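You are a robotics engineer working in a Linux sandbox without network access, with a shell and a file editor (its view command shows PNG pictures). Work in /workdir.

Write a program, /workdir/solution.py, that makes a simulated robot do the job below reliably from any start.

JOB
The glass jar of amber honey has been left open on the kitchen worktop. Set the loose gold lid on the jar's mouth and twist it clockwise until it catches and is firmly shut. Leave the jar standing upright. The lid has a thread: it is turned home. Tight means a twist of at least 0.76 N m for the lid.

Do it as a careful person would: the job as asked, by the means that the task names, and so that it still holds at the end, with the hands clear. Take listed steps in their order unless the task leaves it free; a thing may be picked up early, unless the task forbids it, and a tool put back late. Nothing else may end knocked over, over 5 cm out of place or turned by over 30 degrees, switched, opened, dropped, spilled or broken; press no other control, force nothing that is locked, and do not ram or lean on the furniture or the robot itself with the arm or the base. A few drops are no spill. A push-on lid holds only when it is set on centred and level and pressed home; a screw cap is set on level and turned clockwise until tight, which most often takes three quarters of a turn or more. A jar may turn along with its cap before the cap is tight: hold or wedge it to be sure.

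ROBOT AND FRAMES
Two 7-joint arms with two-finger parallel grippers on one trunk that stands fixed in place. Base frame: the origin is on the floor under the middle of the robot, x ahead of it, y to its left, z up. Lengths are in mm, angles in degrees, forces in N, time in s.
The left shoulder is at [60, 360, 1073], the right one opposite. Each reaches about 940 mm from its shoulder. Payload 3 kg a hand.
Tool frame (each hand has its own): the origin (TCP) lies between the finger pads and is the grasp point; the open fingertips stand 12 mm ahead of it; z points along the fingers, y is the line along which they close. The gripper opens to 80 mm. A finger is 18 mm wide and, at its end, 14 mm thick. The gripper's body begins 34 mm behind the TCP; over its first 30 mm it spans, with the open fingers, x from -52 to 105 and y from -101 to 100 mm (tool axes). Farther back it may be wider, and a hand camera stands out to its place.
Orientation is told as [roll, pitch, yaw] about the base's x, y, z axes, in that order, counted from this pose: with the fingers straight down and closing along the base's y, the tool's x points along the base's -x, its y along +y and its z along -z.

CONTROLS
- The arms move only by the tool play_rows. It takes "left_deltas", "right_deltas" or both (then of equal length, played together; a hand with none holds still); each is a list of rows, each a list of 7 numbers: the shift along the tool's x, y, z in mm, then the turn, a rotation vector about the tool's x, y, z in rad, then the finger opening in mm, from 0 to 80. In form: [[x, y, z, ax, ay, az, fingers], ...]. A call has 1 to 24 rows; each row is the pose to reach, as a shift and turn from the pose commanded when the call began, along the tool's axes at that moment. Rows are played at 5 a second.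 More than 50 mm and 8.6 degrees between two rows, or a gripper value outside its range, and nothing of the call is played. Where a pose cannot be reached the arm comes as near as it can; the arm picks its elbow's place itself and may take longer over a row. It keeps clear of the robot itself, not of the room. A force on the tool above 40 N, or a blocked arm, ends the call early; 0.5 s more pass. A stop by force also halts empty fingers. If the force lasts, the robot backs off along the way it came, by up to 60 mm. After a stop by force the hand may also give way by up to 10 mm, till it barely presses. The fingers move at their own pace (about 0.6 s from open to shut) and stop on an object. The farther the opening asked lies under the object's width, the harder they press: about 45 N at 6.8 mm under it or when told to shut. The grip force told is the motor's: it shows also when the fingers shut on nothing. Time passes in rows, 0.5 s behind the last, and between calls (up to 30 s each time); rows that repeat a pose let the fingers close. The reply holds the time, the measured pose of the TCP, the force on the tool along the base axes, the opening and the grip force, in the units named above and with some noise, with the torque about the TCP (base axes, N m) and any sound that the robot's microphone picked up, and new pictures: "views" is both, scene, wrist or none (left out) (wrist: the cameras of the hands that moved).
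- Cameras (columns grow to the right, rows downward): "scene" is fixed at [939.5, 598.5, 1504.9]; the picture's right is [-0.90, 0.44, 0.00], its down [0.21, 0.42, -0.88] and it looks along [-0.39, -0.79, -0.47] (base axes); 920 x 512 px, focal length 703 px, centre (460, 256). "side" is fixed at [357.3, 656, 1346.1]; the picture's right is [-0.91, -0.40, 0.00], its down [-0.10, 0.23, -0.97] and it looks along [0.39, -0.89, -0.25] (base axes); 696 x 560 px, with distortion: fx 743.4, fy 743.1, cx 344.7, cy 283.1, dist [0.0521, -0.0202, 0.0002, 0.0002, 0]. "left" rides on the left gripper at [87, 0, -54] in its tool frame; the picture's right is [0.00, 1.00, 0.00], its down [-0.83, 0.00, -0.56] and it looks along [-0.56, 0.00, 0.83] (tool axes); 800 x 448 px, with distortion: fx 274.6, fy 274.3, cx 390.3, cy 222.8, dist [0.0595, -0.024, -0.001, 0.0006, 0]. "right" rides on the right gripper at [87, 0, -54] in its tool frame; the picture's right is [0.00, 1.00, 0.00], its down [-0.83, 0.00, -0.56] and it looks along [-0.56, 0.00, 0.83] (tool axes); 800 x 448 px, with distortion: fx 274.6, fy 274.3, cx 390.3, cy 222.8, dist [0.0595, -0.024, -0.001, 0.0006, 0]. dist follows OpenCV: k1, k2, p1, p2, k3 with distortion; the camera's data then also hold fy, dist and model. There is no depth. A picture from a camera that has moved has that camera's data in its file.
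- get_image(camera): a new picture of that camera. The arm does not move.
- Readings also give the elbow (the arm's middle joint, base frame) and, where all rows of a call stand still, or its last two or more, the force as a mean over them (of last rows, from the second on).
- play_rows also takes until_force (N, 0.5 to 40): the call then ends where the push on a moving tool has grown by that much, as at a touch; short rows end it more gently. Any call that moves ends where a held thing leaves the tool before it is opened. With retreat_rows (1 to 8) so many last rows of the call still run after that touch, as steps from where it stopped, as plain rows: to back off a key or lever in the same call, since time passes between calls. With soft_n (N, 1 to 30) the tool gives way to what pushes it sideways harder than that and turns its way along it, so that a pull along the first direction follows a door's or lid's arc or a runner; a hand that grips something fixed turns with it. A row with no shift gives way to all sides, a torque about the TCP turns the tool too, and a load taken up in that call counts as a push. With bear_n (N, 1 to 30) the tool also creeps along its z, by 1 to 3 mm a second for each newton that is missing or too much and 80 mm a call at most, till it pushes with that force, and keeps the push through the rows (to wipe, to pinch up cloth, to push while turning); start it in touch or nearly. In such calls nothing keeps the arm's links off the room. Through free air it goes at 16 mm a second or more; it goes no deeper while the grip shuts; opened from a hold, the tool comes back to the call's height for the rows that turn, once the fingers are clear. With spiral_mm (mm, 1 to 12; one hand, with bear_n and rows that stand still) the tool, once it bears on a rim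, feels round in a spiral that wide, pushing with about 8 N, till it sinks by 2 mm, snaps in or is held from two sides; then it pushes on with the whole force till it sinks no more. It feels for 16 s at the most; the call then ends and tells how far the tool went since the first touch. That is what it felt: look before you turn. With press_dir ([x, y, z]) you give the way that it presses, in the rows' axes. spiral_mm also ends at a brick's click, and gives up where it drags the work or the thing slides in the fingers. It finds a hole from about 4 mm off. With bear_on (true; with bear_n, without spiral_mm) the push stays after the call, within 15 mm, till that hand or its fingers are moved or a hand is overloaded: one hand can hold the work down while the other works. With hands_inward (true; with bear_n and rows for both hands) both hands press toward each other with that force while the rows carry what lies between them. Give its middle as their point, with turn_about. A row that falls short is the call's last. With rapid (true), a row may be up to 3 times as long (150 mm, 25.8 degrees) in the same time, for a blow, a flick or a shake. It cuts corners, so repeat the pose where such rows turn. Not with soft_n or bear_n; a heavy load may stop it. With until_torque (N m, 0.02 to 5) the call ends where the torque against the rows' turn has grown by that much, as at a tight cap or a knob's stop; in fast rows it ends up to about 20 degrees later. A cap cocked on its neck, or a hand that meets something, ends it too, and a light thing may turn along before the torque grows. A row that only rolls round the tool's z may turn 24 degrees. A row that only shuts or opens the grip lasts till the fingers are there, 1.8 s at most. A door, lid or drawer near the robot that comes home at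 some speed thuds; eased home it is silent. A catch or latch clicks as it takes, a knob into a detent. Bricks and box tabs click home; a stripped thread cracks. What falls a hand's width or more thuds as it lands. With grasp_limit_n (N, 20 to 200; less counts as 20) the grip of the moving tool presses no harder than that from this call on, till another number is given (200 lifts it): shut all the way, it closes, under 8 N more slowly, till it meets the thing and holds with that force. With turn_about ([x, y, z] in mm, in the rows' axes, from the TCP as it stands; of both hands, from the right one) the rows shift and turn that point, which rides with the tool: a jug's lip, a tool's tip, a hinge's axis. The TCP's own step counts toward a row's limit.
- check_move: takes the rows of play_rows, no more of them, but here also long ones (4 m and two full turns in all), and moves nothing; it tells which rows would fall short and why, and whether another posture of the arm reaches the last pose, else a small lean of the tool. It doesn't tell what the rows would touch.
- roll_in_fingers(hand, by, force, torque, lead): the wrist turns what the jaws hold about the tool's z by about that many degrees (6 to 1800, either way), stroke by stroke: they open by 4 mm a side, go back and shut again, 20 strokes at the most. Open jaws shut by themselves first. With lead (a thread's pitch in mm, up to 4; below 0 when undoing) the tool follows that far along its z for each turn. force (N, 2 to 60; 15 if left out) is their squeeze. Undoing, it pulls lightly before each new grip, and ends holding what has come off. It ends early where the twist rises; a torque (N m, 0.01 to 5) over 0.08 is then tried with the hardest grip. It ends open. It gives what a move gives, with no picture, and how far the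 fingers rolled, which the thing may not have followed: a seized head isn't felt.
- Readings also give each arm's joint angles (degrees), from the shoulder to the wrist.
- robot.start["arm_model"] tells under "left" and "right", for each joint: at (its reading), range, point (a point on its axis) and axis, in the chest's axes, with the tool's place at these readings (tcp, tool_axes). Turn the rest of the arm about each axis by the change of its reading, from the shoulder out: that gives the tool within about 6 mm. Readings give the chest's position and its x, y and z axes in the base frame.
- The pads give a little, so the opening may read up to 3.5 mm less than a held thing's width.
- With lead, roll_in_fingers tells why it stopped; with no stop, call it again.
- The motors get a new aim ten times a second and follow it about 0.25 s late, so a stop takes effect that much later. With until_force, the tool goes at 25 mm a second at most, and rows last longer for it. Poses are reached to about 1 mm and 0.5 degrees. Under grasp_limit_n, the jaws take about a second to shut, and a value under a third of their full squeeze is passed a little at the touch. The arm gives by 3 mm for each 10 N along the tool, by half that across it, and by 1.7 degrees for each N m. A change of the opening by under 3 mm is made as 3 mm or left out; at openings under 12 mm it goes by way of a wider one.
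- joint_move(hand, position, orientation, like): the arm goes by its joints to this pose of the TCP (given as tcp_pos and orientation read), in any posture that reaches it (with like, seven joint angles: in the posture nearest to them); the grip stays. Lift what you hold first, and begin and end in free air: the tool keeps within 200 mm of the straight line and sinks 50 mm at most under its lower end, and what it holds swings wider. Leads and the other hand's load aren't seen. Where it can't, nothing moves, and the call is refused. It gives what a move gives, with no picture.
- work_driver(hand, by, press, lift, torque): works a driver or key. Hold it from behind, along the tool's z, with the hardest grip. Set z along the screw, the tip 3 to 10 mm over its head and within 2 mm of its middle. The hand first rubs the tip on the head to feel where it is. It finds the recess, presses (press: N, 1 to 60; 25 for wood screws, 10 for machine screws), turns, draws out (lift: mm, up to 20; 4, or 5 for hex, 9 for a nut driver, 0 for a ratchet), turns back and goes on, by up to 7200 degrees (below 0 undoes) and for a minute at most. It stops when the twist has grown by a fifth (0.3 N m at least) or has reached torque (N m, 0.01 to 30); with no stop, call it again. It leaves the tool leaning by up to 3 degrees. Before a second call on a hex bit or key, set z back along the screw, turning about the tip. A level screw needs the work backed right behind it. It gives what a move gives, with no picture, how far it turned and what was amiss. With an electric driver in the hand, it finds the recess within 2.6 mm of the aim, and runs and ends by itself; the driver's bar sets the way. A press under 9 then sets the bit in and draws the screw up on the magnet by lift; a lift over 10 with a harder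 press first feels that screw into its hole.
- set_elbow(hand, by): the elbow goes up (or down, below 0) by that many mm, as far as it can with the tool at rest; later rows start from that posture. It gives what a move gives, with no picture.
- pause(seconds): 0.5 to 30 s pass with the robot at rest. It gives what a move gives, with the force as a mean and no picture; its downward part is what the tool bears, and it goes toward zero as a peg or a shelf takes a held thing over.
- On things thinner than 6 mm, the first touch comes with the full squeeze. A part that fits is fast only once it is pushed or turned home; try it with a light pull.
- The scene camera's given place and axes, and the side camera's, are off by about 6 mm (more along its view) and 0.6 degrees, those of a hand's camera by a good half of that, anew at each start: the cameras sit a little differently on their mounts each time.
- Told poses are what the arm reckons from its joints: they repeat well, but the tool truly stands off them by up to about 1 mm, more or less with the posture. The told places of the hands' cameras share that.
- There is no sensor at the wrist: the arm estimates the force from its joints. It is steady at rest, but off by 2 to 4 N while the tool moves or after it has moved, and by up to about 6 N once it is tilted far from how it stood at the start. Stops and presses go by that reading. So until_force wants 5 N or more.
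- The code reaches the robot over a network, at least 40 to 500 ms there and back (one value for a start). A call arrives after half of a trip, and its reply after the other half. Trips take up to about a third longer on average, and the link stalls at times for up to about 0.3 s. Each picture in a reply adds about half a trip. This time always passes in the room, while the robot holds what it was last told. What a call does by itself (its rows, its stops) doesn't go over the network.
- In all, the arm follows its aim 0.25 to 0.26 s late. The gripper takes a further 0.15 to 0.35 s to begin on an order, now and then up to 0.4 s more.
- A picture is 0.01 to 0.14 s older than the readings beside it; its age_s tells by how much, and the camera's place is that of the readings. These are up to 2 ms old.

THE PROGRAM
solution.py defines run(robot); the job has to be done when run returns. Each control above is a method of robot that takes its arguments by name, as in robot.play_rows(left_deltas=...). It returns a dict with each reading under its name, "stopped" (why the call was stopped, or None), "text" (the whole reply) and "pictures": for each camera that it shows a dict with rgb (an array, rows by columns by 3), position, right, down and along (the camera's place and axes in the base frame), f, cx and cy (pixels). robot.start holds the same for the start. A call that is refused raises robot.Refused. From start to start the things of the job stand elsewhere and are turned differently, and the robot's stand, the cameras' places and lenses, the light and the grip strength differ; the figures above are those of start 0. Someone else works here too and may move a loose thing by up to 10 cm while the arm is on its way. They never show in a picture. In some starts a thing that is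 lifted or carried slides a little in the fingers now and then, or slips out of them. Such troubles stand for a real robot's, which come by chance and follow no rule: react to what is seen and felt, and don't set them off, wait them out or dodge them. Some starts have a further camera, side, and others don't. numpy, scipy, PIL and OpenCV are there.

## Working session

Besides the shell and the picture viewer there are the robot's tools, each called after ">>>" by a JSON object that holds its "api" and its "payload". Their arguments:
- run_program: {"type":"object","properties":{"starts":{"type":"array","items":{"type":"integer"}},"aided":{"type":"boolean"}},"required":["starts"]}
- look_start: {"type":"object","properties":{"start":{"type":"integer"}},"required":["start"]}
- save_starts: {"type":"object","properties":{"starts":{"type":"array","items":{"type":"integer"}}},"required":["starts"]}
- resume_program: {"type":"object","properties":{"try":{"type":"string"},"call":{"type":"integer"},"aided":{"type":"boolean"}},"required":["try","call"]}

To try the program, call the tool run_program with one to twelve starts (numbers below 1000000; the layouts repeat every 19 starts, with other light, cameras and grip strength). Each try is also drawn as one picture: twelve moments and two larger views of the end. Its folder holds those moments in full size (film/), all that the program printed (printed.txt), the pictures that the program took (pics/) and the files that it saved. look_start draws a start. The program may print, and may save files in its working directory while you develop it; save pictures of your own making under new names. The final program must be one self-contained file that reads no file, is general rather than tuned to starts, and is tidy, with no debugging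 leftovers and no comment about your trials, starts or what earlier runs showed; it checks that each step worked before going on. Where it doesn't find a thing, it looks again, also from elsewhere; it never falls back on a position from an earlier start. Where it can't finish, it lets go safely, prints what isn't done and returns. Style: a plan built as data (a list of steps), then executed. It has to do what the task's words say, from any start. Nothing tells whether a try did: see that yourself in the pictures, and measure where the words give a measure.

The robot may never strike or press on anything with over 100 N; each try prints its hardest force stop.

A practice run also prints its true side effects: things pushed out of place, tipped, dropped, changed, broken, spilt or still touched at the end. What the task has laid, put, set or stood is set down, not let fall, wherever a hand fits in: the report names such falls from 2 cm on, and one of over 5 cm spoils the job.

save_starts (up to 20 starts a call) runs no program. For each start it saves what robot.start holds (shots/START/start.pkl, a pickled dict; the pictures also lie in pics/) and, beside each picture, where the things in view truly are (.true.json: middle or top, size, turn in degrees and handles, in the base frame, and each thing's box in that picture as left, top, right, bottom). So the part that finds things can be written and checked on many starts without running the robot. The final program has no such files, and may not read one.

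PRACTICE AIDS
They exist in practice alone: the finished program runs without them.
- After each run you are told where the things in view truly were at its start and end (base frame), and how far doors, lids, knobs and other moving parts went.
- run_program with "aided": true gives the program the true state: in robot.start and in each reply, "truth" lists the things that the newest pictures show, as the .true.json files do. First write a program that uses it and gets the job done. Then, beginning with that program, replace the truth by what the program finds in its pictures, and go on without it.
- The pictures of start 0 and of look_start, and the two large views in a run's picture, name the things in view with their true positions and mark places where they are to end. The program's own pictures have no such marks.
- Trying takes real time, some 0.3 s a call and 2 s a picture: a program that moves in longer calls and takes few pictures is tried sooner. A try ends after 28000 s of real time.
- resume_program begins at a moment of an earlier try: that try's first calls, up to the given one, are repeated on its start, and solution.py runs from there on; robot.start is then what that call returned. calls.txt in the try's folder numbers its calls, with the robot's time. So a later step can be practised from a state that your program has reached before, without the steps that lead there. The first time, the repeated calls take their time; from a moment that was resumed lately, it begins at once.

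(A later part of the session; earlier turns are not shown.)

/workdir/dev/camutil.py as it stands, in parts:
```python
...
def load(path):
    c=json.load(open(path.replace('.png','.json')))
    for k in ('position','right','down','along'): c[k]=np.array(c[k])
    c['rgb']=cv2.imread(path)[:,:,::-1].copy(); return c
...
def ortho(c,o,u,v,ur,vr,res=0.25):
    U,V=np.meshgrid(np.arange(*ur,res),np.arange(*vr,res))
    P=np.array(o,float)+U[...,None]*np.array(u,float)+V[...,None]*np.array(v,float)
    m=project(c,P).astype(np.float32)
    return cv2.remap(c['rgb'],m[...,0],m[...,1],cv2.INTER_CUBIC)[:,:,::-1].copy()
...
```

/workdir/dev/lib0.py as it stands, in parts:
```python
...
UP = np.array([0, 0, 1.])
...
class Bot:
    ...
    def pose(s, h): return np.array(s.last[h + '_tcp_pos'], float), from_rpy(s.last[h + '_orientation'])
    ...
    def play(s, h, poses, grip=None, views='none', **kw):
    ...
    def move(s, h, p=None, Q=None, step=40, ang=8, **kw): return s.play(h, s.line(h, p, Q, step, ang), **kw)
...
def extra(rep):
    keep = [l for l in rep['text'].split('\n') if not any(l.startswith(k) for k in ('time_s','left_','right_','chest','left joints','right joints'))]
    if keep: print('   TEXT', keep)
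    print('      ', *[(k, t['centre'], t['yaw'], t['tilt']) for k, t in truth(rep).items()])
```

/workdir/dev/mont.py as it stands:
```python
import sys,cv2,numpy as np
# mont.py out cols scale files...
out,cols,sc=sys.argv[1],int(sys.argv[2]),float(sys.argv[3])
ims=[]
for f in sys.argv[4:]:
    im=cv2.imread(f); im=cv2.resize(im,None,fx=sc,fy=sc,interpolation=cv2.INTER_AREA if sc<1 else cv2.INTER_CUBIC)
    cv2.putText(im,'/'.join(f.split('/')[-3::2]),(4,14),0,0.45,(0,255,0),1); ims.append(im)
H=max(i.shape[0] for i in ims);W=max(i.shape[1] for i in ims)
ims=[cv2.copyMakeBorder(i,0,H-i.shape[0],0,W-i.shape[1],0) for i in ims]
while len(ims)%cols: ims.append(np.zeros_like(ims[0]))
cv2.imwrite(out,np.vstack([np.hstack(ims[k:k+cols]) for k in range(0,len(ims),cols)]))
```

>>> {"api": "resume_program", "payload": {"try": "003_start18", "call": 30, "aided": true}}

```text
start 18: the program ran to its end; ended at 100 s after 27 calls; force stops 0; side effects: honey is still touched; picture: runs/004_start18/film.png
truly, at the start (base frame, mm): honey jar middle [626.0, -100.0, 958.0], turned 106.0 degrees; lid middle [738.0, 230.0, 1111.0], turned -100.0 degrees; shelf stable milk carton middle [738.0, 230.0, 1011.0], turned -100.0 degrees; lid middle [531.0, 40.0, 917.0], turned 90.0 degrees; wall cupboard light button middle [833.0, 400.0, 1406.0], slid to -0.0 (shut 0.0, open 2.0); lid middle [879.0, -270.0, 1030.0], turned -80.0 degrees; tumbler middle [751.0, -330.0, 956.0], turned 90.0 degrees; kettle lid middle [928.0, 65.0, 1125.0], turned to -0.0 degrees (shut 0.0, open 82.0); cocoa tin middle [879.0, -270.0, 973.0], turned -80.0 degrees
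truly, at the end (base frame, mm): honey jar middle [626.0, -97.0, 958.0], turned 100.0 degrees; lid middle [626.0, -97.0, 1003.0], turned -179.0 degrees; kettle switch middle [831.0, 13.0, 948.0], turned to 0.0 degrees (shut 0.0, open 14.0); tumbler middle [751.0, -330.0, 956.0], turned 90.0 degrees; cocoa tin middle [879.0, -270.0, 973.0], turned -80.0 degrees; lid middle [879.0, -270.0, 1030.0], turned -80.0 degrees; kettle middle [928.0, 37.0, 1024.0], turned -90.0 degrees; shelf stable milk carton middle [738.0, 230.0, 1011.0], turned -100.0 degrees; kettle base middle [928.0, 68.0, 921.0], turned -90.0 degrees; kettle lid middle [928.0, 65.0, 1125.0], turned to -0.0 degrees (shut 0.0, open 82.0); lid middle [738.0, 230.0, 1111.0], turned -100.0 degrees
truly, parts that move: wall cupboard light button slides from 0 (shut) to 2 (open) mm: -0 at the start, -0 to -0 on the way, -0 at the end; kettle lid turns from 0 (shut) to 82 (open) degrees: -0 at the start, -0 to -0 on the way, -0 at the end; kettle switch turns from 0 (shut) to 14 (open) degrees: 0 at the start, 0 to 0 on the way, 0 at the end; kitchen unit cupboard door turns from 0 (shut) to 94 (open) degrees: 0 at the start, 0 to 0 on the way, 0 at the end
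0.03, -0.04, -0.3] 58.5 68.3
       ('jar', [626.0, -100.0, 958.0], 103.0, 0) ('lid', [626.0, -100.0, 1003.0], -172.0, 0)
28 yaw -136.5 F [-1.1, 1.5, 7.1] T [0.14, 0.11, 0.72] | R [6.2, -2.2, -1.7] [0.17, 0.0, -0.13] 58.5 68.3
       ('jar', [626.0, -100.0, 958.0], 103.0, 0) ('lid', [626.0, -100.0, 1003.0], -171.0, 0)
30 yaw -138.4 F [-2.6, 2.5, 6.6] T [0.05, 0.05, 0.55] | R [7.2, -3.4, -1.7] [0.03, 0.08, -0.09] 58.5 68.3
       ('jar', [626.0, -100.0, 958.0], 103.0, 0) ('lid', [626.0, -100.0, 1003.0], -171.0, 0)
32 yaw -140.8 F [-0.4, 2.1, 6.2] T [0.03, 0.1, 0.32] | R [6.9, -3.5, -1.8] [0.01, 0.03, 0.07] 58.1 68.3
       ('jar', [626.0, -100.0, 958.0], 103.0, 0) ('lid', [626.0, -100.0, 1003.0], -171.0, 0)
34 yaw -142.6 F [-0.5, 3.1, 7.3] T [-0.08, -0.23, 0.5] | R [5.9, -3.7, -1.7] [0.01, -0.03, 0.06] 57.8 68.3
       ('jar', [626.0, -100.0, 958.0], 103.0, 0) ('lid', [626.0, -100.0, 1003.0], -171.0, 0)
36 yaw -144.0 F [-1.5, 2.8, 8.4] T [-0.03, -0.18, 0.8] | R [5.3, -3.1, -1.6] [0.1, 0.02, -0.36] 57.8 68.3
       ('jar', [627.0, -100.0, 958.0], 102.0, 0) ('lid', [627.0, -100.0, 1003.0], -172.0, 0)
38 yaw -145.6 F [-2.3, 4.2, 6.2] T [-0.14, -0.18, 0.99] | R [5.6, -2.9, -1.5] [0.05, 0.02, -0.37] 57.8 68.3
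       ('jar', [627.0, -100.0, 958.0], 102.0, 0) ('lid', [627.0, -100.0, 1003.0], -173.0, 0)
40 yaw -147.6 F [-1.7, 3.4, 6.2] T [-0.1, -0.07, 1.0] | R [5.2, -2.7, -1.1] [0.07, 0.01, -0.44] 57.8 68.3
       ('jar', [627.0, -100.0, 958.0], 102.0, 0) ('lid', [627.0, -100.0, 1003.0], -175.0, 0)
42 yaw -150.1 F [0.7, 4.3, 6.7] T [0.0, 0.01, 0.86] | R [4.7, -3.2, -1.4] [0.14, -0.03, -0.45] 57.8 67.7
       ('jar', [627.0, -99.0, 958.0], 100.0, 0) ('lid', [627.0, -99.0, 1003.0], -177.0, 0)
44 yaw -151.8 F [0.0, 2.8, 6.5] T [0.19, 0.14, 0.92] | R [4.5, -4.3, -1.3] [-0.18, -0.02, -0.65] 57.8 67.3
       ('jar', [627.0, -99.0, 958.0], 99.0, 0) ('lid', [627.0, -99.0, 1003.0], -179.0, 0)
46 yaw -153.5 F [-1.6, 2.7, 5.9] T [0.08, -0.17, 1.09] | R [3.8, -3.8, -0.9] [0.0, -0.05, -0.76] 57.8 67.3
       ('jar', [627.0, -99.0, 958.0], 98.0, 0) ('lid', [627.0, -99.0, 1003.0], 180.0, 0)
48 yaw -155.3 F [-0.4, 4.0, 4.8] T [0.04, 0.03, 1.14] | R [4.6, -3.8, -1.7] [0.12, 0.0, -0.8] 57.8 67.3
       ('jar', [627.0, -99.0, 958.0], 98.0, 0) ('lid', [627.0, -99.0, 1003.0], 178.0, 0)
T [0.01, 0.0, 1.08] [0.19, 0.0, -0.73]
T [0.3, 0.07, 1.02] [-0.16, 0.0, -0.69]
T [0.08, 0.1, 0.97] [0.24, 0.03, -0.55]
T [0.11, 0.02, -0.06] [0.24, -0.04, 0.43]
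T [0.12, 0.04, -0.06] [0.22, -0.04, 0.41]
```

```bash
cd /workdir/runs/; cat $(ls -d */ | tail -1)printed.txt | cut -c1-220 | paste - - | head -40
```

```text
4 yaw -113.6 F [-0.4, 0.2, 9.0] T [0.06, 0.09, 0.07] | R [4.4, -2.3, -2.1] [0.07, -0.05, 0.48] 58.5 68.7	       ('jar', [626.0, -100.0, 958.0], 106.0, 0) ('lid', [626.0, -100.0, 1003.0], -154.0, 0)
8 yaw -117.1 F [-1.6, 0.9, 8.1] T [0.05, 0.16, 0.13] | R [5.0, -1.8, -1.9] [0.13, 0.01, 0.13] 58.5 68.7	       ('jar', [626.0, -100.0, 958.0], 105.0, 0) ('lid', [626.0, -100.0, 1003.0], -158.0, 0)
10 yaw -119.1 F [-1.2, 0.4, 8.9] T [0.3, 0.09, 0.09] | R [5.7, -1.6, -2.0] [0.05, -0.07, 0.15] 58.5 68.7	       ('jar', [626.0, -100.0, 958.0], 105.0, 0) ('lid', [626.0, -100.0, 1003.0], -159.0, 0)
12 yaw -121.1 F [-0.3, 1.2, 6.4] T [0.0, 0.06, 0.32] | R [5.7, -1.1, -2.4] [0.01, -0.12, 0.07] 58.5 68.7	       ('jar', [626.0, -100.0, 958.0], 105.0, 0) ('lid', [626.0, -100.0, 1003.0], -161.0, 0)
14 yaw -122.8 F [-2.9, 2.9, 5.9] T [-0.01, 0.15, 0.39] | R [6.1, -1.0, -2.1] [0.25, 0.02, -0.08] 58.5 68.7	       ('jar', [626.0, -100.0, 958.0], 105.0, 0) ('lid', [626.0, -100.0, 1003.0], -163.0, 0)
16 yaw -124.8 F [0.1, 0.0, 5.7] T [-0.02, 0.13, 0.53] | R [5.2, -0.3, -1.4] [0.04, -0.06, -0.13] 58.5 68.3	       ('jar', [626.0, -100.0, 958.0], 104.0, 0) ('lid', [626.0, -100.0, 1003.0], -165.0, 0)
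18 yaw -126.5 F [-2.4, 1.0, 6.6] T [0.12, 0.06, 0.67] | R [6.0, -0.8, -2.1] [0.22, 0.04, -0.24] 58.5 68.3	       ('jar', [626.0, -100.0, 958.0], 104.0, 0) ('lid', [626.0, -100.0, 1003.0], -166.0, 0)
20 yaw -128.0 F [-1.9, 0.3, 5.5] T [-0.05, 0.01, 0.78] | R [5.3, -0.3, -2.2] [0.07, -0.07, -0.33] 58.5 68.3	       ('jar', [626.0, -100.0, 958.0], 104.0, 0) ('lid', [626.0, -100.0, 1003.0], -168.0, 0)
22 yaw -130.0 F [-1.5, 1.4, 7.2] T [0.24, 0.29, 0.66] | R [5.9, -2.0, -1.2] [0.02, -0.03, -0.15] 58.8 68.3	       ('jar', [626.0, -100.0, 958.0], 103.0, 0) ('lid', [626.0, -100.0, 1003.0], -170.0, 0)
24 yaw -131.8 F [-0.5, -0.2, 7.6] T [0.36, 0.27, 0.7] | R [6.3, -1.8, -1.8] [-0.02, -0.07, -0.25] 58.8 68.3	       ('jar', [626.0, -100.0, 958.0], 103.0, 0) ('lid', [626.0, -100.0, 1003.0], -171.0, 0)
26 yaw -134.3 F [-2.4, 0.6, 6.9] T [0.16, -0.01, 0.81] | R [6.1, -2.1, -1.1] [0.03, -0.04, -0.3] 58.5 68.3	       ('jar', [626.0, -100.0, 958.0], 103.0, 0) ('lid', [626.0, -100.0, 1003.0], -172.0, 0)
28 yaw -136.5 F [-1.1, 1.5, 7.1] T [0.14, 0.11, 0.72] | R [6.2, -2.2, -1.7] [0.17, 0.0, -0.13] 58.5 68.3	       ('jar', [626.0, -100.0, 958.0], 103.0, 0) ('lid', [626.0, -100.0, 1003.0], -171.0, 0)
30 yaw -138.4 F [-2.6, 2.5, 6.6] T [0.05, 0.05, 0.55] | R [7.2, -3.4, -1.7] [0.03, 0.08, -0.09] 58.5 68.3	       ('jar', [626.0, -100.0, 958.0], 103.0, 0) ('lid', [626.0, -100.0, 1003.0], -171.0, 0)
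32 yaw -140.8 F [-0.4, 2.1, 6.2] T [0.03, 0.1, 0.32] | R [6.9, -3.5, -1.8] [0.01, 0.03, 0.07] 58.1 68.3	       ('jar', [626.0, -100.0, 958.0], 103.0, 0) ('lid', [626.0, -100.0, 1003.0], -171.0, 0)
34 yaw -142.6 F [-0.5, 3.1, 7.3] T [-0.08, -0.23, 0.5] | R [5.9, -3.7, -1.7] [0.01, -0.03, 0.06] 57.8 68.3	       ('jar', [626.0, -100.0, 958.0], 103.0, 0) ('lid', [626.0, -100.0, 1003.0], -171.0, 0)
36 yaw -144.0 F [-1.5, 2.8, 8.4] T [-0.03, -0.18, 0.8] | R [5.3, -3.1, -1.6] [0.1, 0.02, -0.36] 57.8 68.3	       ('jar', [627.0, -100.0, 958.0], 102.0, 0) ('lid', [627.0, -100.0, 1003.0], -172.0, 0)
38 yaw -145.6 F [-2.3, 4.2, 6.2] T [-0.14, -0.18, 0.99] | R [5.6, -2.9, -1.5] [0.05, 0.02, -0.37] 57.8 68.3	       ('jar', [627.0, -100.0, 958.0], 102.0, 0) ('lid', [627.0, -100.0, 1003.0], -173.0, 0)
40 yaw -147.6 F [-1.7, 3.4, 6.2] T [-0.1, -0.07, 1.0] | R [5.2, -2.7, -1.1] [0.07, 0.01, -0.44] 57.8 68.3	       ('jar', [627.0, -100.0, 958.0], 102.0, 0) ('lid', [627.0, -100.0, 1003.0], -175.0, 0)
42 yaw -150.1 F [0.7, 4.3, 6.7] T [0.0, 0.01, 0.86] | R [4.7, -3.2, -1.4] [0.14, -0.03, -0.45] 57.8 67.7	       ('jar', [627.0, -99.0, 958.0], 100.0, 0) ('lid', [627.0, -99.0, 1003.0], -177.0, 0)
44 yaw -151.8 F [0.0, 2.8, 6.5] T [0.19, 0.14, 0.92] | R [4.5, -4.3, -1.3] [-0.18, -0.02, -0.65] 57.8 67.3	       ('jar', [627.0, -99.0, 958.0], 99.0, 0) ('lid', [627.0, -99.0, 1003.0], -179.0, 0)
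46 yaw -153.5 F [-1.6, 2.7, 5.9] T [0.08, -0.17, 1.09] | R [3.8, -3.8, -0.9] [0.0, -0.05, -0.76] 57.8 67.3	       ('jar', [627.0, -99.0, 958.0], 98.0, 0) ('lid', [627.0, -99.0, 1003.0], 180.0, 0)
48 yaw -155.3 F [-0.4, 4.0, 4.8] T [0.04, 0.03, 1.14] | R [4.6, -3.8, -1.7] [0.12, 0.0, -0.8] 57.8 67.3	       ('jar', [627.0, -99.0, 958.0], 98.0, 0) ('lid', [627.0, -99.0, 1003.0], 178.0, 0)
T [0.01, 0.0, 1.08] [0.19, 0.0, -0.73]	T [0.3, 0.07, 1.02] [-0.16, 0.0, -0.69]
T [0.08, 0.1, 0.97] [0.24, 0.03, -0.55]	T [0.11, 0.02, -0.06] [0.24, -0.04, 0.43]
T [0.12, 0.04, -0.06] [0.22, -0.04, 0.41]	
```

```bash
cd /workdir/dev; P=../runs/003_start18/pics; ls $P/*.png | xargs -n1 basename | tr '\n' ' '; R=($(ls $P/*_right.png)); L=($(ls $P/*_left.png)); python3 mont.py a.png 2 1 ${R[1]} ${R[2]} ${R[3]} ${R[4]} ${L[1]} ${L[2]} ${L[3]} ${L[5]}
```

```text
000_left.png 000_right.png 000_scene.png 000_side.png 004_right.png 006_right.png 006_scene.png 008_left.png 011_left.png 013_left.png 013_scene.png 014_right.png 015_left.png 015_scene.png 016_right.png 018_left.png 018_scene.png 019_left.png 020_left.png 021_left.png 023_left.png 023_scene.png 027_left.png 028_left.png 029_left.png 031_left.png 031_scene.png 035_left.png 036_left.png 037_left.png 039_left.png 039_scene.png 040_left.png 040_scene.png 041_right.png 043_right.png 043_scene.png 
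```

View /workdir/dev/a.png

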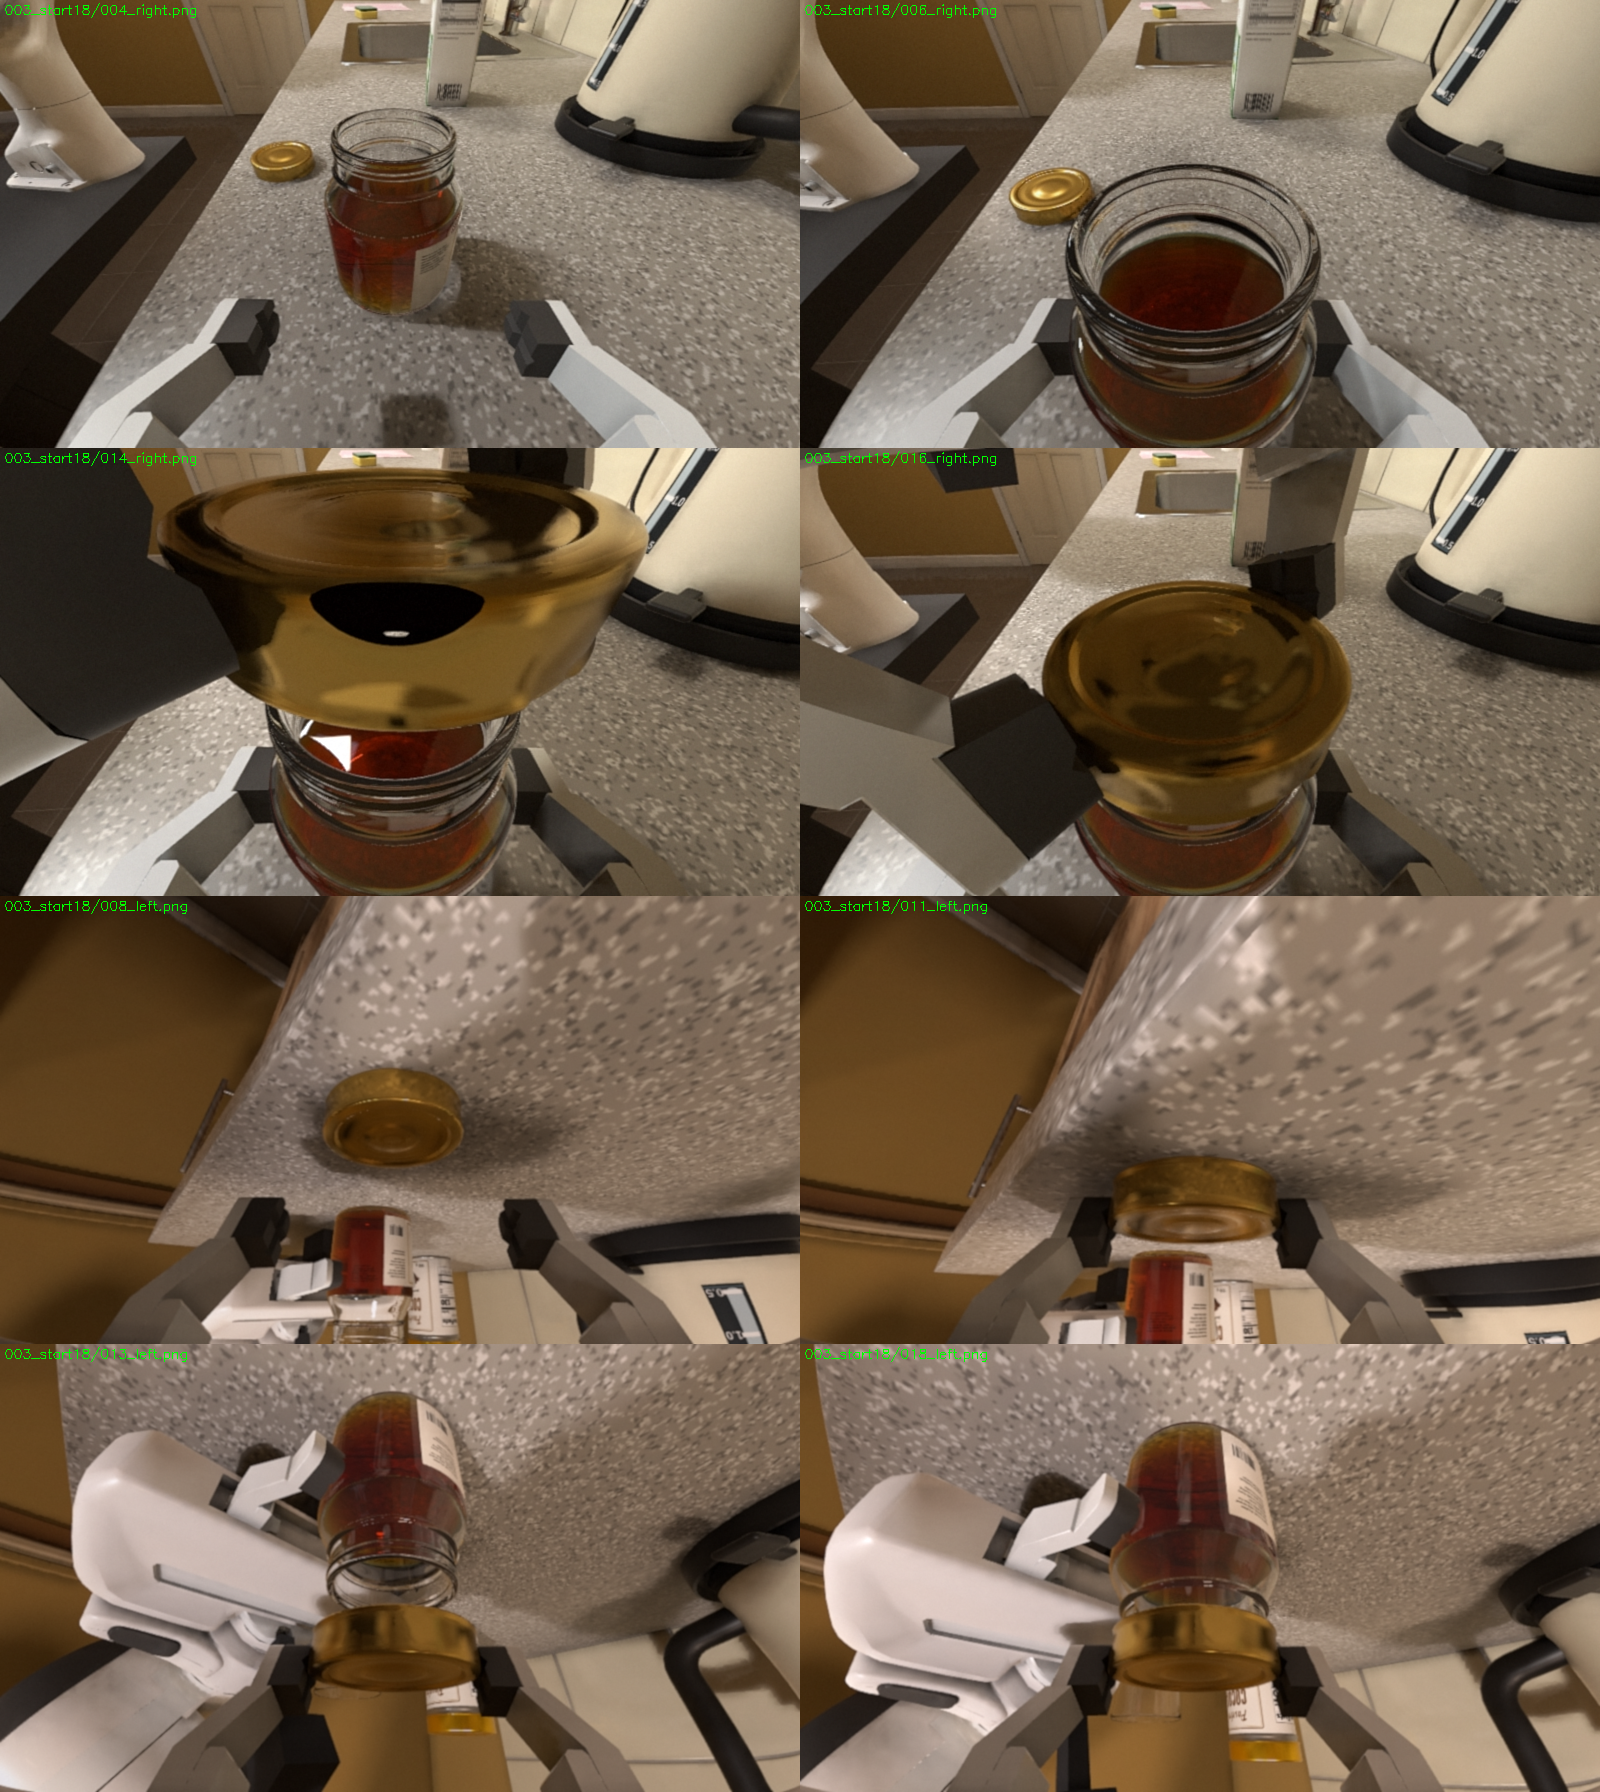

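```bash
cd /workdir/dev; cat > e4.py <<'E'
def run(robot):
    b = Bot(robot); b.grip = {'left': 0, 'right': 0}
    p, Q = b.pose('left')
    for d in [(0,0),(1,0),(-1,0),(0,1),(0,-1),(2,0),(-2,0),(0,2),(0,-2),(3,0),(-3,0),(0,3),(0,-3),(4.5,0),(0,4.5),(0,-4.5),(-6,0)]:
        c = np.array([626 + d[0], -100 + d[1], 1026.])
        b.move('left', c, Q)
        r = b.move('left', c - [0, 0, 20], Q, step=3, until_force=5, views='wrist')
        print(d, r['left_tcp_pos'], r['left_contact_force'], r['left_gripper_width']); extra(r)
        b.move('left', c, Q, step=5)
E
cat lib0.py kin.py e4.py > ../solution.py
```

```text
(no output)
```

>>> {"api": "resume_program", "payload": {"try": "003_start18", "call": 11, "aided": true}}

```text
start 18: the program ran to its end; ended at 90 s after 51 calls; force stops 0; side effects: honey is still touched; honey/cap is still touched; picture: runs/005_start18/film.png
truly, at the start (base frame, mm): honey jar middle [626.0, -100.0, 958.0], turned 106.0 degrees; lid middle [738.0, 230.0, 1111.0], turned -100.0 degrees; shelf stable milk carton middle [738.0, 230.0, 1011.0], turned -100.0 degrees; lid middle [531.0, 40.0, 917.0], turned 90.0 degrees; wall cupboard light button middle [833.0, 400.0, 1406.0], slid to -0.0 (shut 0.0, open 2.0); lid middle [879.0, -270.0, 1030.0], turned -80.0 degrees; tumbler middle [751.0, -330.0, 956.0], turned 90.0 degrees; kettle lid middle [928.0, 65.0, 1125.0], turned to -0.0 degrees (shut 0.0, open 82.0); cocoa tin middle [879.0, -270.0, 973.0], turned -80.0 degrees
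truly, at the end (base frame, mm): honey jar middle [625.0, -99.0, 958.0], turned 105.0 degrees; lid middle [619.0, -98.0, 1017.0], turned 81.0 degrees; kettle switch middle [831.0, 13.0, 948.0], turned to 0.0 degrees (shut 0.0, open 14.0); tumbler middle [751.0, -330.0, 956.0], turned 90.0 degrees; cocoa tin middle [879.0, -270.0, 973.0], turned -80.0 degrees; lid middle [879.0, -270.0, 1030.0], turned -80.0 degrees; kettle middle [928.0, 37.0, 1024.0], turned -90.0 degrees; shelf stable milk carton middle [738.0, 230.0, 1011.0], turned -100.0 degrees; kettle base middle [928.0, 68.0, 921.0], turned -90.0 degrees; lid middle [738.0, 230.0, 1111.0], turned -100.0 degrees; kettle lid middle [928.0, 65.0, 1125.0], turned to -0.0 degrees (shut 0.0, open 82.0)
truly, parts that move: wall cupboard light button slides from 0 (shut) to 2 (open) mm: -0 at the start, -0 to -0 on the way, -0 at the end; kettle lid turns from 0 (shut) to 82 (open) degrees: -0 at the start, -0 to -0 on the way, -0 at the end; kettle switch turns from 0 (shut) to 14 (open) degrees: 0 at the start, 0 to 0 on the way, 0 at the end; kitchen unit cupboard door turns from 0 (shut) to 94 (open) degrees: 0 at the start, 0 to 0 on the way, 0 at the end
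, [626.0, -99.0, 958.0], 105.0, 0) ('lid', [626.0, -96.0, 1013.0], 80.0, 0)
STOPPED stopped in row 3 (left hand): the force on the tool changed by as much as was asked; the commanded pose now lies on the row's line, as far along as the tool got
(0, -3) [626.1, -103.1, 1021.7] [-1.2, 0.6, 3.2] 57.8
   TEXT ["stopped in row 3 (left hand): the force on the tool changed by as much as was asked; the commanded pose now lies on the row's line, as far along as the tool got"]
       ('jar', [626.0, -99.0, 958.0], 105.0, 0) ('lid', [626.0, -102.0, 1013.0], 80.0, 0)
STOPPED stopped in row 4 (left hand): the force on the tool changed by as much as was asked; the commanded pose now lies on the row's line, as far along as the tool got
(4.5, 0) [630.6, -99.8, 1021.9] [0.2, 0.2, 1.4] 57.8
   TEXT ["stopped in row 4 (left hand): the force on the tool changed by as much as was asked; the commanded pose now lies on the row's line, as far along as the tool got"]
       ('jar', [626.0, -99.0, 958.0], 105.0, 0) ('lid', [631.0, -99.0, 1013.0], 80.0, 0)
STOPPED stopped in row 4 (left hand): the force on the tool changed by as much as was asked; the commanded pose now lies on the row's line, as far along as the tool got
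(0, 4.5) [626.1, -95.9, 1022.8] [1.5, 1.6, 1.1] 57.5
   TEXT ["stopped in row 4 (left hand): the force on the tool changed by as much as was asked; the commanded pose now lies on the row's line, as far along as the tool got"]
       ('jar', [625.0, -99.0, 958.0], 105.0, 0) ('lid', [625.0, -94.0, 1014.0], 81.0, 1)
STOPPED stopped in row 4 (left hand): the force on the tool changed by as much as was asked; the commanded pose now lies on the row's line, as far along as the tool got
(0, -4.5) [625.4, -104.1, 1022.6] [2.0, 0.8, 2.4] 57.5
   TEXT ["stopped in row 4 (left hand): the force on the tool changed by as much as was asked; the commanded pose now lies on the row's line, as far along as the tool got"]
       ('jar', [625.0, -99.0, 958.0], 105.0, 0) ('lid', [625.0, -102.0, 1013.0], 81.0, 1)
STOPPED stopped in row 4 (left hand): the force on the tool changed by as much as was asked; the commanded pose now lies on the row's line, as far along as the tool got
(-6, 0) [620.1, -99.9, 1022.9] [1.4, 0.9, 1.8] 57.5
   TEXT ["stopped in row 4 (left hand): the force on the tool changed by as much as was asked; the commanded pose now lies on the row's line, as far along as the tool got"]
       ('jar', [625.0, -99.0, 958.0], 105.0, 0) ('lid', [619.0, -98.0, 1014.0], 81.0, 1)
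```

```bash
cd /workdir/runs/; cat $(ls -d */ | tail -1)printed.txt | grep -v -e STOPPED -e TEXT | cut -c1-220 | paste - - | head -40
```

```text
(0, 0) [625.9, -100.5, 1014.1] [1.0, 0.3, 2.9] 58.5	       ('jar', [626.0, -100.0, 958.0], 106.0, 0) ('lid', [626.0, -100.0, 1006.0], 90.0, 0)
(1, 0) [627.6, -99.6, 1021.6] [0.1, 0.6, 0.5] 58.5	       ('jar', [626.0, -100.0, 958.0], 106.0, 0) ('lid', [628.0, -99.0, 1013.0], 90.0, 0)
(-1, 0) [625.3, -99.8, 1014.1] [2.2, -1.4, 2.0] 58.5	       ('jar', [626.0, -99.0, 958.0], 106.0, 0) ('lid', [626.0, -99.0, 1006.0], 90.0, 0)
(0, 1) [625.1, -99.3, 1014.0] [0.1, 0.4, 2.5] 57.8	       ('jar', [625.0, -99.0, 958.0], 105.0, 0) ('lid', [625.0, -99.0, 1005.0], 80.0, 0)
(0, -1) [627.1, -100.3, 1021.7] [0.9, 1.7, 1.2] 57.8	       ('jar', [626.0, -99.0, 958.0], 105.0, 0) ('lid', [627.0, -100.0, 1013.0], 80.0, 0)
(2, 0) [627.6, -100.2, 1021.7] [1.2, 1.5, 0.1] 57.8	       ('jar', [626.0, -99.0, 958.0], 105.0, 0) ('lid', [628.0, -99.0, 1013.0], 80.0, 0)
(-2, 0) [624.0, -99.7, 1021.6] [-0.3, 1.2, 2.5] 57.8	       ('jar', [626.0, -99.0, 958.0], 105.0, 0) ('lid', [624.0, -99.0, 1013.0], 80.0, 0)
(0, 2) [625.5, -98.5, 1021.8] [0.0, 0.9, 1.2] 57.8	       ('jar', [626.0, -99.0, 958.0], 105.0, 0) ('lid', [626.0, -98.0, 1013.0], 80.0, 0)
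(0, -2) [626.7, -101.8, 1021.8] [1.1, 0.1, 3.0] 57.8	       ('jar', [626.0, -99.0, 958.0], 105.0, 0) ('lid', [627.0, -101.0, 1013.0], 80.0, 0)
(3, 0) [628.1, -100.1, 1022.0] [0.5, -0.1, 1.4] 57.8	       ('jar', [626.0, -99.0, 958.0], 105.0, 0) ('lid', [628.0, -99.0, 1013.0], 80.0, 0)
(-3, 0) [623.8, -99.6, 1021.7] [1.9, 0.0, 1.3] 57.8	       ('jar', [626.0, -99.0, 958.0], 105.0, 0) ('lid', [624.0, -99.0, 1013.0], 81.0, 0)
(0, 3) [625.9, -97.4, 1021.7] [1.0, -1.9, 1.5] 57.8	       ('jar', [626.0, -99.0, 958.0], 105.0, 0) ('lid', [626.0, -96.0, 1013.0], 80.0, 0)
(0, -3) [626.1, -103.1, 1021.7] [-1.2, 0.6, 3.2] 57.8	       ('jar', [626.0, -99.0, 958.0], 105.0, 0) ('lid', [626.0, -102.0, 1013.0], 80.0, 0)
(4.5, 0) [630.6, -99.8, 1021.9] [0.2, 0.2, 1.4] 57.8	       ('jar', [626.0, -99.0, 958.0], 105.0, 0) ('lid', [631.0, -99.0, 1013.0], 80.0, 0)
(0, 4.5) [626.1, -95.9, 1022.8] [1.5, 1.6, 1.1] 57.5	       ('jar', [625.0, -99.0, 958.0], 105.0, 0) ('lid', [625.0, -94.0, 1014.0], 81.0, 1)
(0, -4.5) [625.4, -104.1, 1022.6] [2.0, 0.8, 2.4] 57.5	       ('jar', [625.0, -99.0, 958.0], 105.0, 0) ('lid', [625.0, -102.0, 1013.0], 81.0, 1)
(-6, 0) [620.1, -99.9, 1022.9] [1.4, 0.9, 1.8] 57.5	       ('jar', [625.0, -99.0, 958.0], 105.0, 0) ('lid', [619.0, -98.0, 1014.0], 81.0, 1)
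```

```bash
cd /workdir/dev; cat > e5.py <<'E'
def run(robot):
    b = Bot(robot); b.grip = {'left': 0, 'right': 0}
    p, Q = b.pose('left')
    for d in [(2,0),(-2,0),(0,2),(0,-2),(3,0),(-2,-2),(0,3),(0,-4),(4,0)]:
        c = np.array([626 + d[0], -100 + d[1], 1026.])
        b.move('left', c, Q)
        r = b.move('left', c - [0, 0, 3], Q, views='wrist'); t0 = r['time_s']; extra(r)
        r = b.play('left', [b.cmd['left']] * 3, bear_n=8, spiral_mm=5, press_dir=[float(v) for v in Q.T @ -UP], views='wrist')
        print(d, round(r['time_s'] - t0), r['left_tcp_pos'], r['left_contact_force'], r['left_gripper_width']); extra(r)
        b.move('left', [*b.pose('left')[0][:2], 1026], Q, step=3)
E
cat lib0.py kin.py e5.py > ../solution.py
```

```text
(no output)
```

>>> {"api": "resume_program", "payload": {"try": "003_start18", "call": 11, "aided": true}}

```text
start 18: the program ran to its end; ended at 161 s after 36 calls; force stops 0; side effects: honey is still touched; honey/cap is still touched; picture: runs/006_start18/film.png
truly, at the start (base frame, mm): honey jar middle [626.0, -100.0, 958.0], turned 106.0 degrees; lid middle [738.0, 230.0, 1111.0], turned -100.0 degrees; shelf stable milk carton middle [738.0, 230.0, 1011.0], turned -100.0 degrees; lid middle [531.0, 40.0, 917.0], turned 90.0 degrees; wall cupboard light button middle [833.0, 400.0, 1406.0], slid to -0.0 (shut 0.0, open 2.0); lid middle [879.0, -270.0, 1030.0], turned -80.0 degrees; tumbler middle [751.0, -330.0, 956.0], turned 90.0 degrees; kettle lid middle [928.0, 65.0, 1125.0], turned to -0.0 degrees (shut 0.0, open 82.0); cocoa tin middle [879.0, -270.0, 973.0], turned -80.0 degrees
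truly, at the end (base frame, mm): honey jar middle [624.0, -98.0, 958.0], turned 104.0 degrees; lid middle [632.0, -88.0, 1013.0], turned 80.0 degrees; kettle switch middle [831.0, 13.0, 948.0], turned to 0.0 degrees (shut 0.0, open 14.0); tumbler middle [751.0, -330.0, 956.0], turned 90.0 degrees; cocoa tin middle [879.0, -270.0, 973.0], turned -80.0 degrees; lid middle [879.0, -270.0, 1030.0], turned -80.0 degrees; kettle middle [928.0, 37.0, 1024.0], turned -90.0 degrees; shelf stable milk carton middle [738.0, 230.0, 1011.0], turned -100.0 degrees; kettle lid middle [928.0, 65.0, 1125.0], turned to -0.0 degrees (shut 0.0, open 82.0); lid middle [738.0, 230.0, 1111.0], turned -100.0 degrees; kettle base middle [928.0, 68.0, 921.0], turned -90.0 degrees
truly, parts that move: wall cupboard light button slides from 0 (shut) to 2 (open) mm: -0 at the start, -0 to -0 on the way, -0 at the end; kettle lid turns from 0 (shut) to 82 (open) degrees: -0 at the start, -0 to -0 on the way, -0 at the end; kettle switch turns from 0 (shut) to 14 (open) degrees: 0 at the start, 0 to 0 on the way, 0 at the end
 1014.8] [1.4, 0.1, 2.5] 57.5
   TEXT ['the left tool went since the first touch: [-5.5, -4.1, -7.4]', 'stopped in row 3 (left hand): it sank and bears again, or is held from two sides; the commanded pose is now the measured one']
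       ('jar', [625.0, -99.0, 958.0], 105.0, 0) ('lid', [625.0, -99.0, 1006.0], 79.0, 0)
       ('jar', [625.0, -100.0, 958.0], 105.0, 0) ('lid', [624.0, -101.0, 1014.0], 81.0, 1)
(-2, -2) 18 [625.1, -99.7, 1014.8] [-2.7, -8.5, 7.3] 57.5
   TEXT ['the left tool went since the first touch: [0.1, 1.9, -0.2]']
       ('jar', [624.0, -98.0, 958.0], 104.0, 0) ('lid', [624.0, -98.0, 1006.0], 81.0, 0)
SHORT left 5.5515763527128215  82.2, -95.6]
right_contact_force: [4.5, 3.9, -1.5]
right_ft_torque: [-0.1, 0.06, 0.56]
right_gripper_width: 68.3
right_finger_force: 41.8
right_joint angles: [2.7, 25.4, 5.4, 118.9, 94.4, 74.4, 35.8]
right_elbow: [269.1, -342.1, 1322.9]
left joints allow a turn about the tool's z of: [220.0, -140.0]
chest position: [0.2, 0.0, 1073.0]
chest axes: [[1.0, 0.0, 0.0], [0.0, 1.0, 0.0], [0.0, 0.0, 1.0]]
       ('jar', [625.0, -99.0, 958.0], 104.0, 0) ('lid', [626.0, -93.0, 1014.0], 81.0, 0)
STOPPED stopped in row 3 (left hand): it sank and bears again, or is held from two sides; the commanded pose is now the measured one
(0, 3) 12 [624.6, -100.1, 1014.7] [1.3, 0.2, 3.0] 57.5
   TEXT ['the left tool went since the first touch: [-2.7, -5.2, -7.1]', 'stopped in row 3 (left hand): it sank and bears again, or is held from two sides; the commanded pose is now the measured one']
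       ('jar', [624.0, -98.0, 958.0], 104.0, 0) ('lid', [624.0, -98.0, 1006.0], 80.0, 0)
       ('jar', [624.0, -99.0, 958.0], 104.0, 0) ('lid', [626.0, -102.0, 1014.0], 80.0, 1)
STOPPED stopped in row 3 (left hand): it sank and bears again, or is held from two sides; the commanded pose is now the measured one
(0, -4) 8 [624.7, -100.5, 1014.8] [2.3, 0.3, 0.9] 57.5
   TEXT ['the left tool went since the first touch: [-1.7, 3.6, -7.8]', 'stopped in row 3 (left hand): it sank and bears again, or is held from two sides; the commanded pose is now the measured one']
       ('jar', [624.0, -99.0, 958.0], 104.0, 0) ('lid', [624.0, -99.0, 1006.0], 81.0, 0)
       ('jar', [624.0, -99.0, 958.0], 104.0, 0) ('lid', [630.0, -98.0, 1013.0], 81.0, 1)
(4, 0) 12 [632.2, -90.2, 1022.0] [-0.5, -0.5, 10.0] 57.5
   TEXT ['the left tool went since the first touch: [1.6, 9.6, -0.3]']
       ('jar', [624.0, -98.0, 958.0], 104.0, 0) ('lid', [632.0, -89.0, 1013.0], 80.0, 0)
```

```bash
cd /workdir/runs/; cat $(ls -d */ | tail -1)printed.txt | grep -v -e STOPPED | cut -c1-320 | head -24
```

```text
       ('jar', [626.0, -100.0, 958.0], 106.0, 0) ('lid', [627.0, -98.0, 1013.0], 81.0, 1)
(2, 0) 5 [625.9, -101.1, 1014.9] [0.2, 1.6, 0.4] 57.5
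   TEXT ['the left tool went since the first touch: [-2.3, -1.2, -7.3]', 'stopped in row 3 (left hand): it sank and bears again, or is held from two sides; the commanded pose is now the measured one']
       ('jar', [625.0, -99.0, 958.0], 106.0, 0) ('lid', [625.0, -99.0, 1006.0], 81.0, 0)
       ('jar', [625.0, -99.0, 958.0], 106.0, 0) ('lid', [624.0, -99.0, 1014.0], 81.0, 0)
(-2, 0) 4 [625.8, -101.1, 1014.7] [0.8, 2.1, 3.0] 57.5
   TEXT ['the left tool went since the first touch: [1.3, -0.5, -7.2]', 'stopped in row 3 (left hand): it sank and bears again, or is held from two sides; the commanded pose is now the measured one']
       ('jar', [625.0, -99.0, 958.0], 106.0, 0) ('lid', [625.0, -99.0, 1005.0], 81.0, 0)
       ('jar', [625.0, -99.0, 958.0], 106.0, 0) ('lid', [625.0, -96.0, 1014.0], 81.0, 0)
(0, 2) 8 [625.3, -101.7, 1014.6] [0.5, 1.2, 2.8] 57.5
   TEXT ['the left tool went since the first touch: [-0.6, -3.9, -7.2]', 'stopped in row 3 (left hand): it sank and bears again, or is held from two sides; the commanded pose is now the measured one']
       ('jar', [625.0, -100.0, 958.0], 106.0, 0) ('lid', [625.0, -100.0, 1006.0], 81.0, 0)
       ('jar', [625.0, -100.0, 958.0], 106.0, 0) ('lid', [626.0, -100.0, 1013.0], 81.0, 0)
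(0, -2) 18 [625.3, -97.6, 1015.4] [-0.1, -11.0, 10.1] 57.5
   TEXT ['the left tool went since the first touch: [-0.7, 4.6, 0.6]']
       ('jar', [624.0, -97.0, 959.0], 106.0, 1) ('lid', [625.0, -96.0, 1006.0], 80.0, 1)
SHORT left 7.390534486760728 , -95.2]
right_contact_force: [3.4, 5.4, -2.0]
right_ft_torque: [0.0, 0.01, 0.6]
right_gripper_width: 68.3
right_finger_force: 42.1
right_joint angles: [2.9, 25.4, 5.4, 118.9, 94.4, 74.4, 35.9]
right_elbow: [269.0, -341.9, 1323.0]
left joints allow a turn about the tool's z of: [220.0, -140.0]
```

```bash
cd /workdir/dev; python3 - <<'E'
from camutil import *
import pickle
rows=[]
for i in (0,3,6,13):
    s=pickle.load(open(f'../shots/{i}/start.pkl','rb'))
    ims=[ortho(s['pictures'][h],[0,0,910],[0,-1,0],[-1,0,0],(-450,500),(-1200,-400),2.0) for h in ('left','right')]
    G=[]
    for im in ims:
        g=np.log(im.astype(np.float32).mean(2)+8); g=cv2.GaussianBlur(g,(0,0),0.8)-cv2.GaussianBlur(g,(0,0),2.5); G.append(g)
    best=np.full(G[0].shape,-1.)
    bl=lambda a: cv2.GaussianBlur(a,(0,0),6)
    for dx in range(-7,8):
        for dy in range(-7,8):
            h=np.roll(G[1],(dy,dx),(0,1))
            best=np.maximum(best,bl(G[0]*h)/np.sqrt(bl(G[0]**2)*bl(h*h)+1e-9))
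    rows.append(np.hstack(ims+[cv2.cvtColor((best.clip(0,1)*255).astype(np.uint8),cv2.COLOR_GRAY2BGR)]))
cv2.imwrite('a.png',np.vstack(rows))
E
```

```text
(no output)
```

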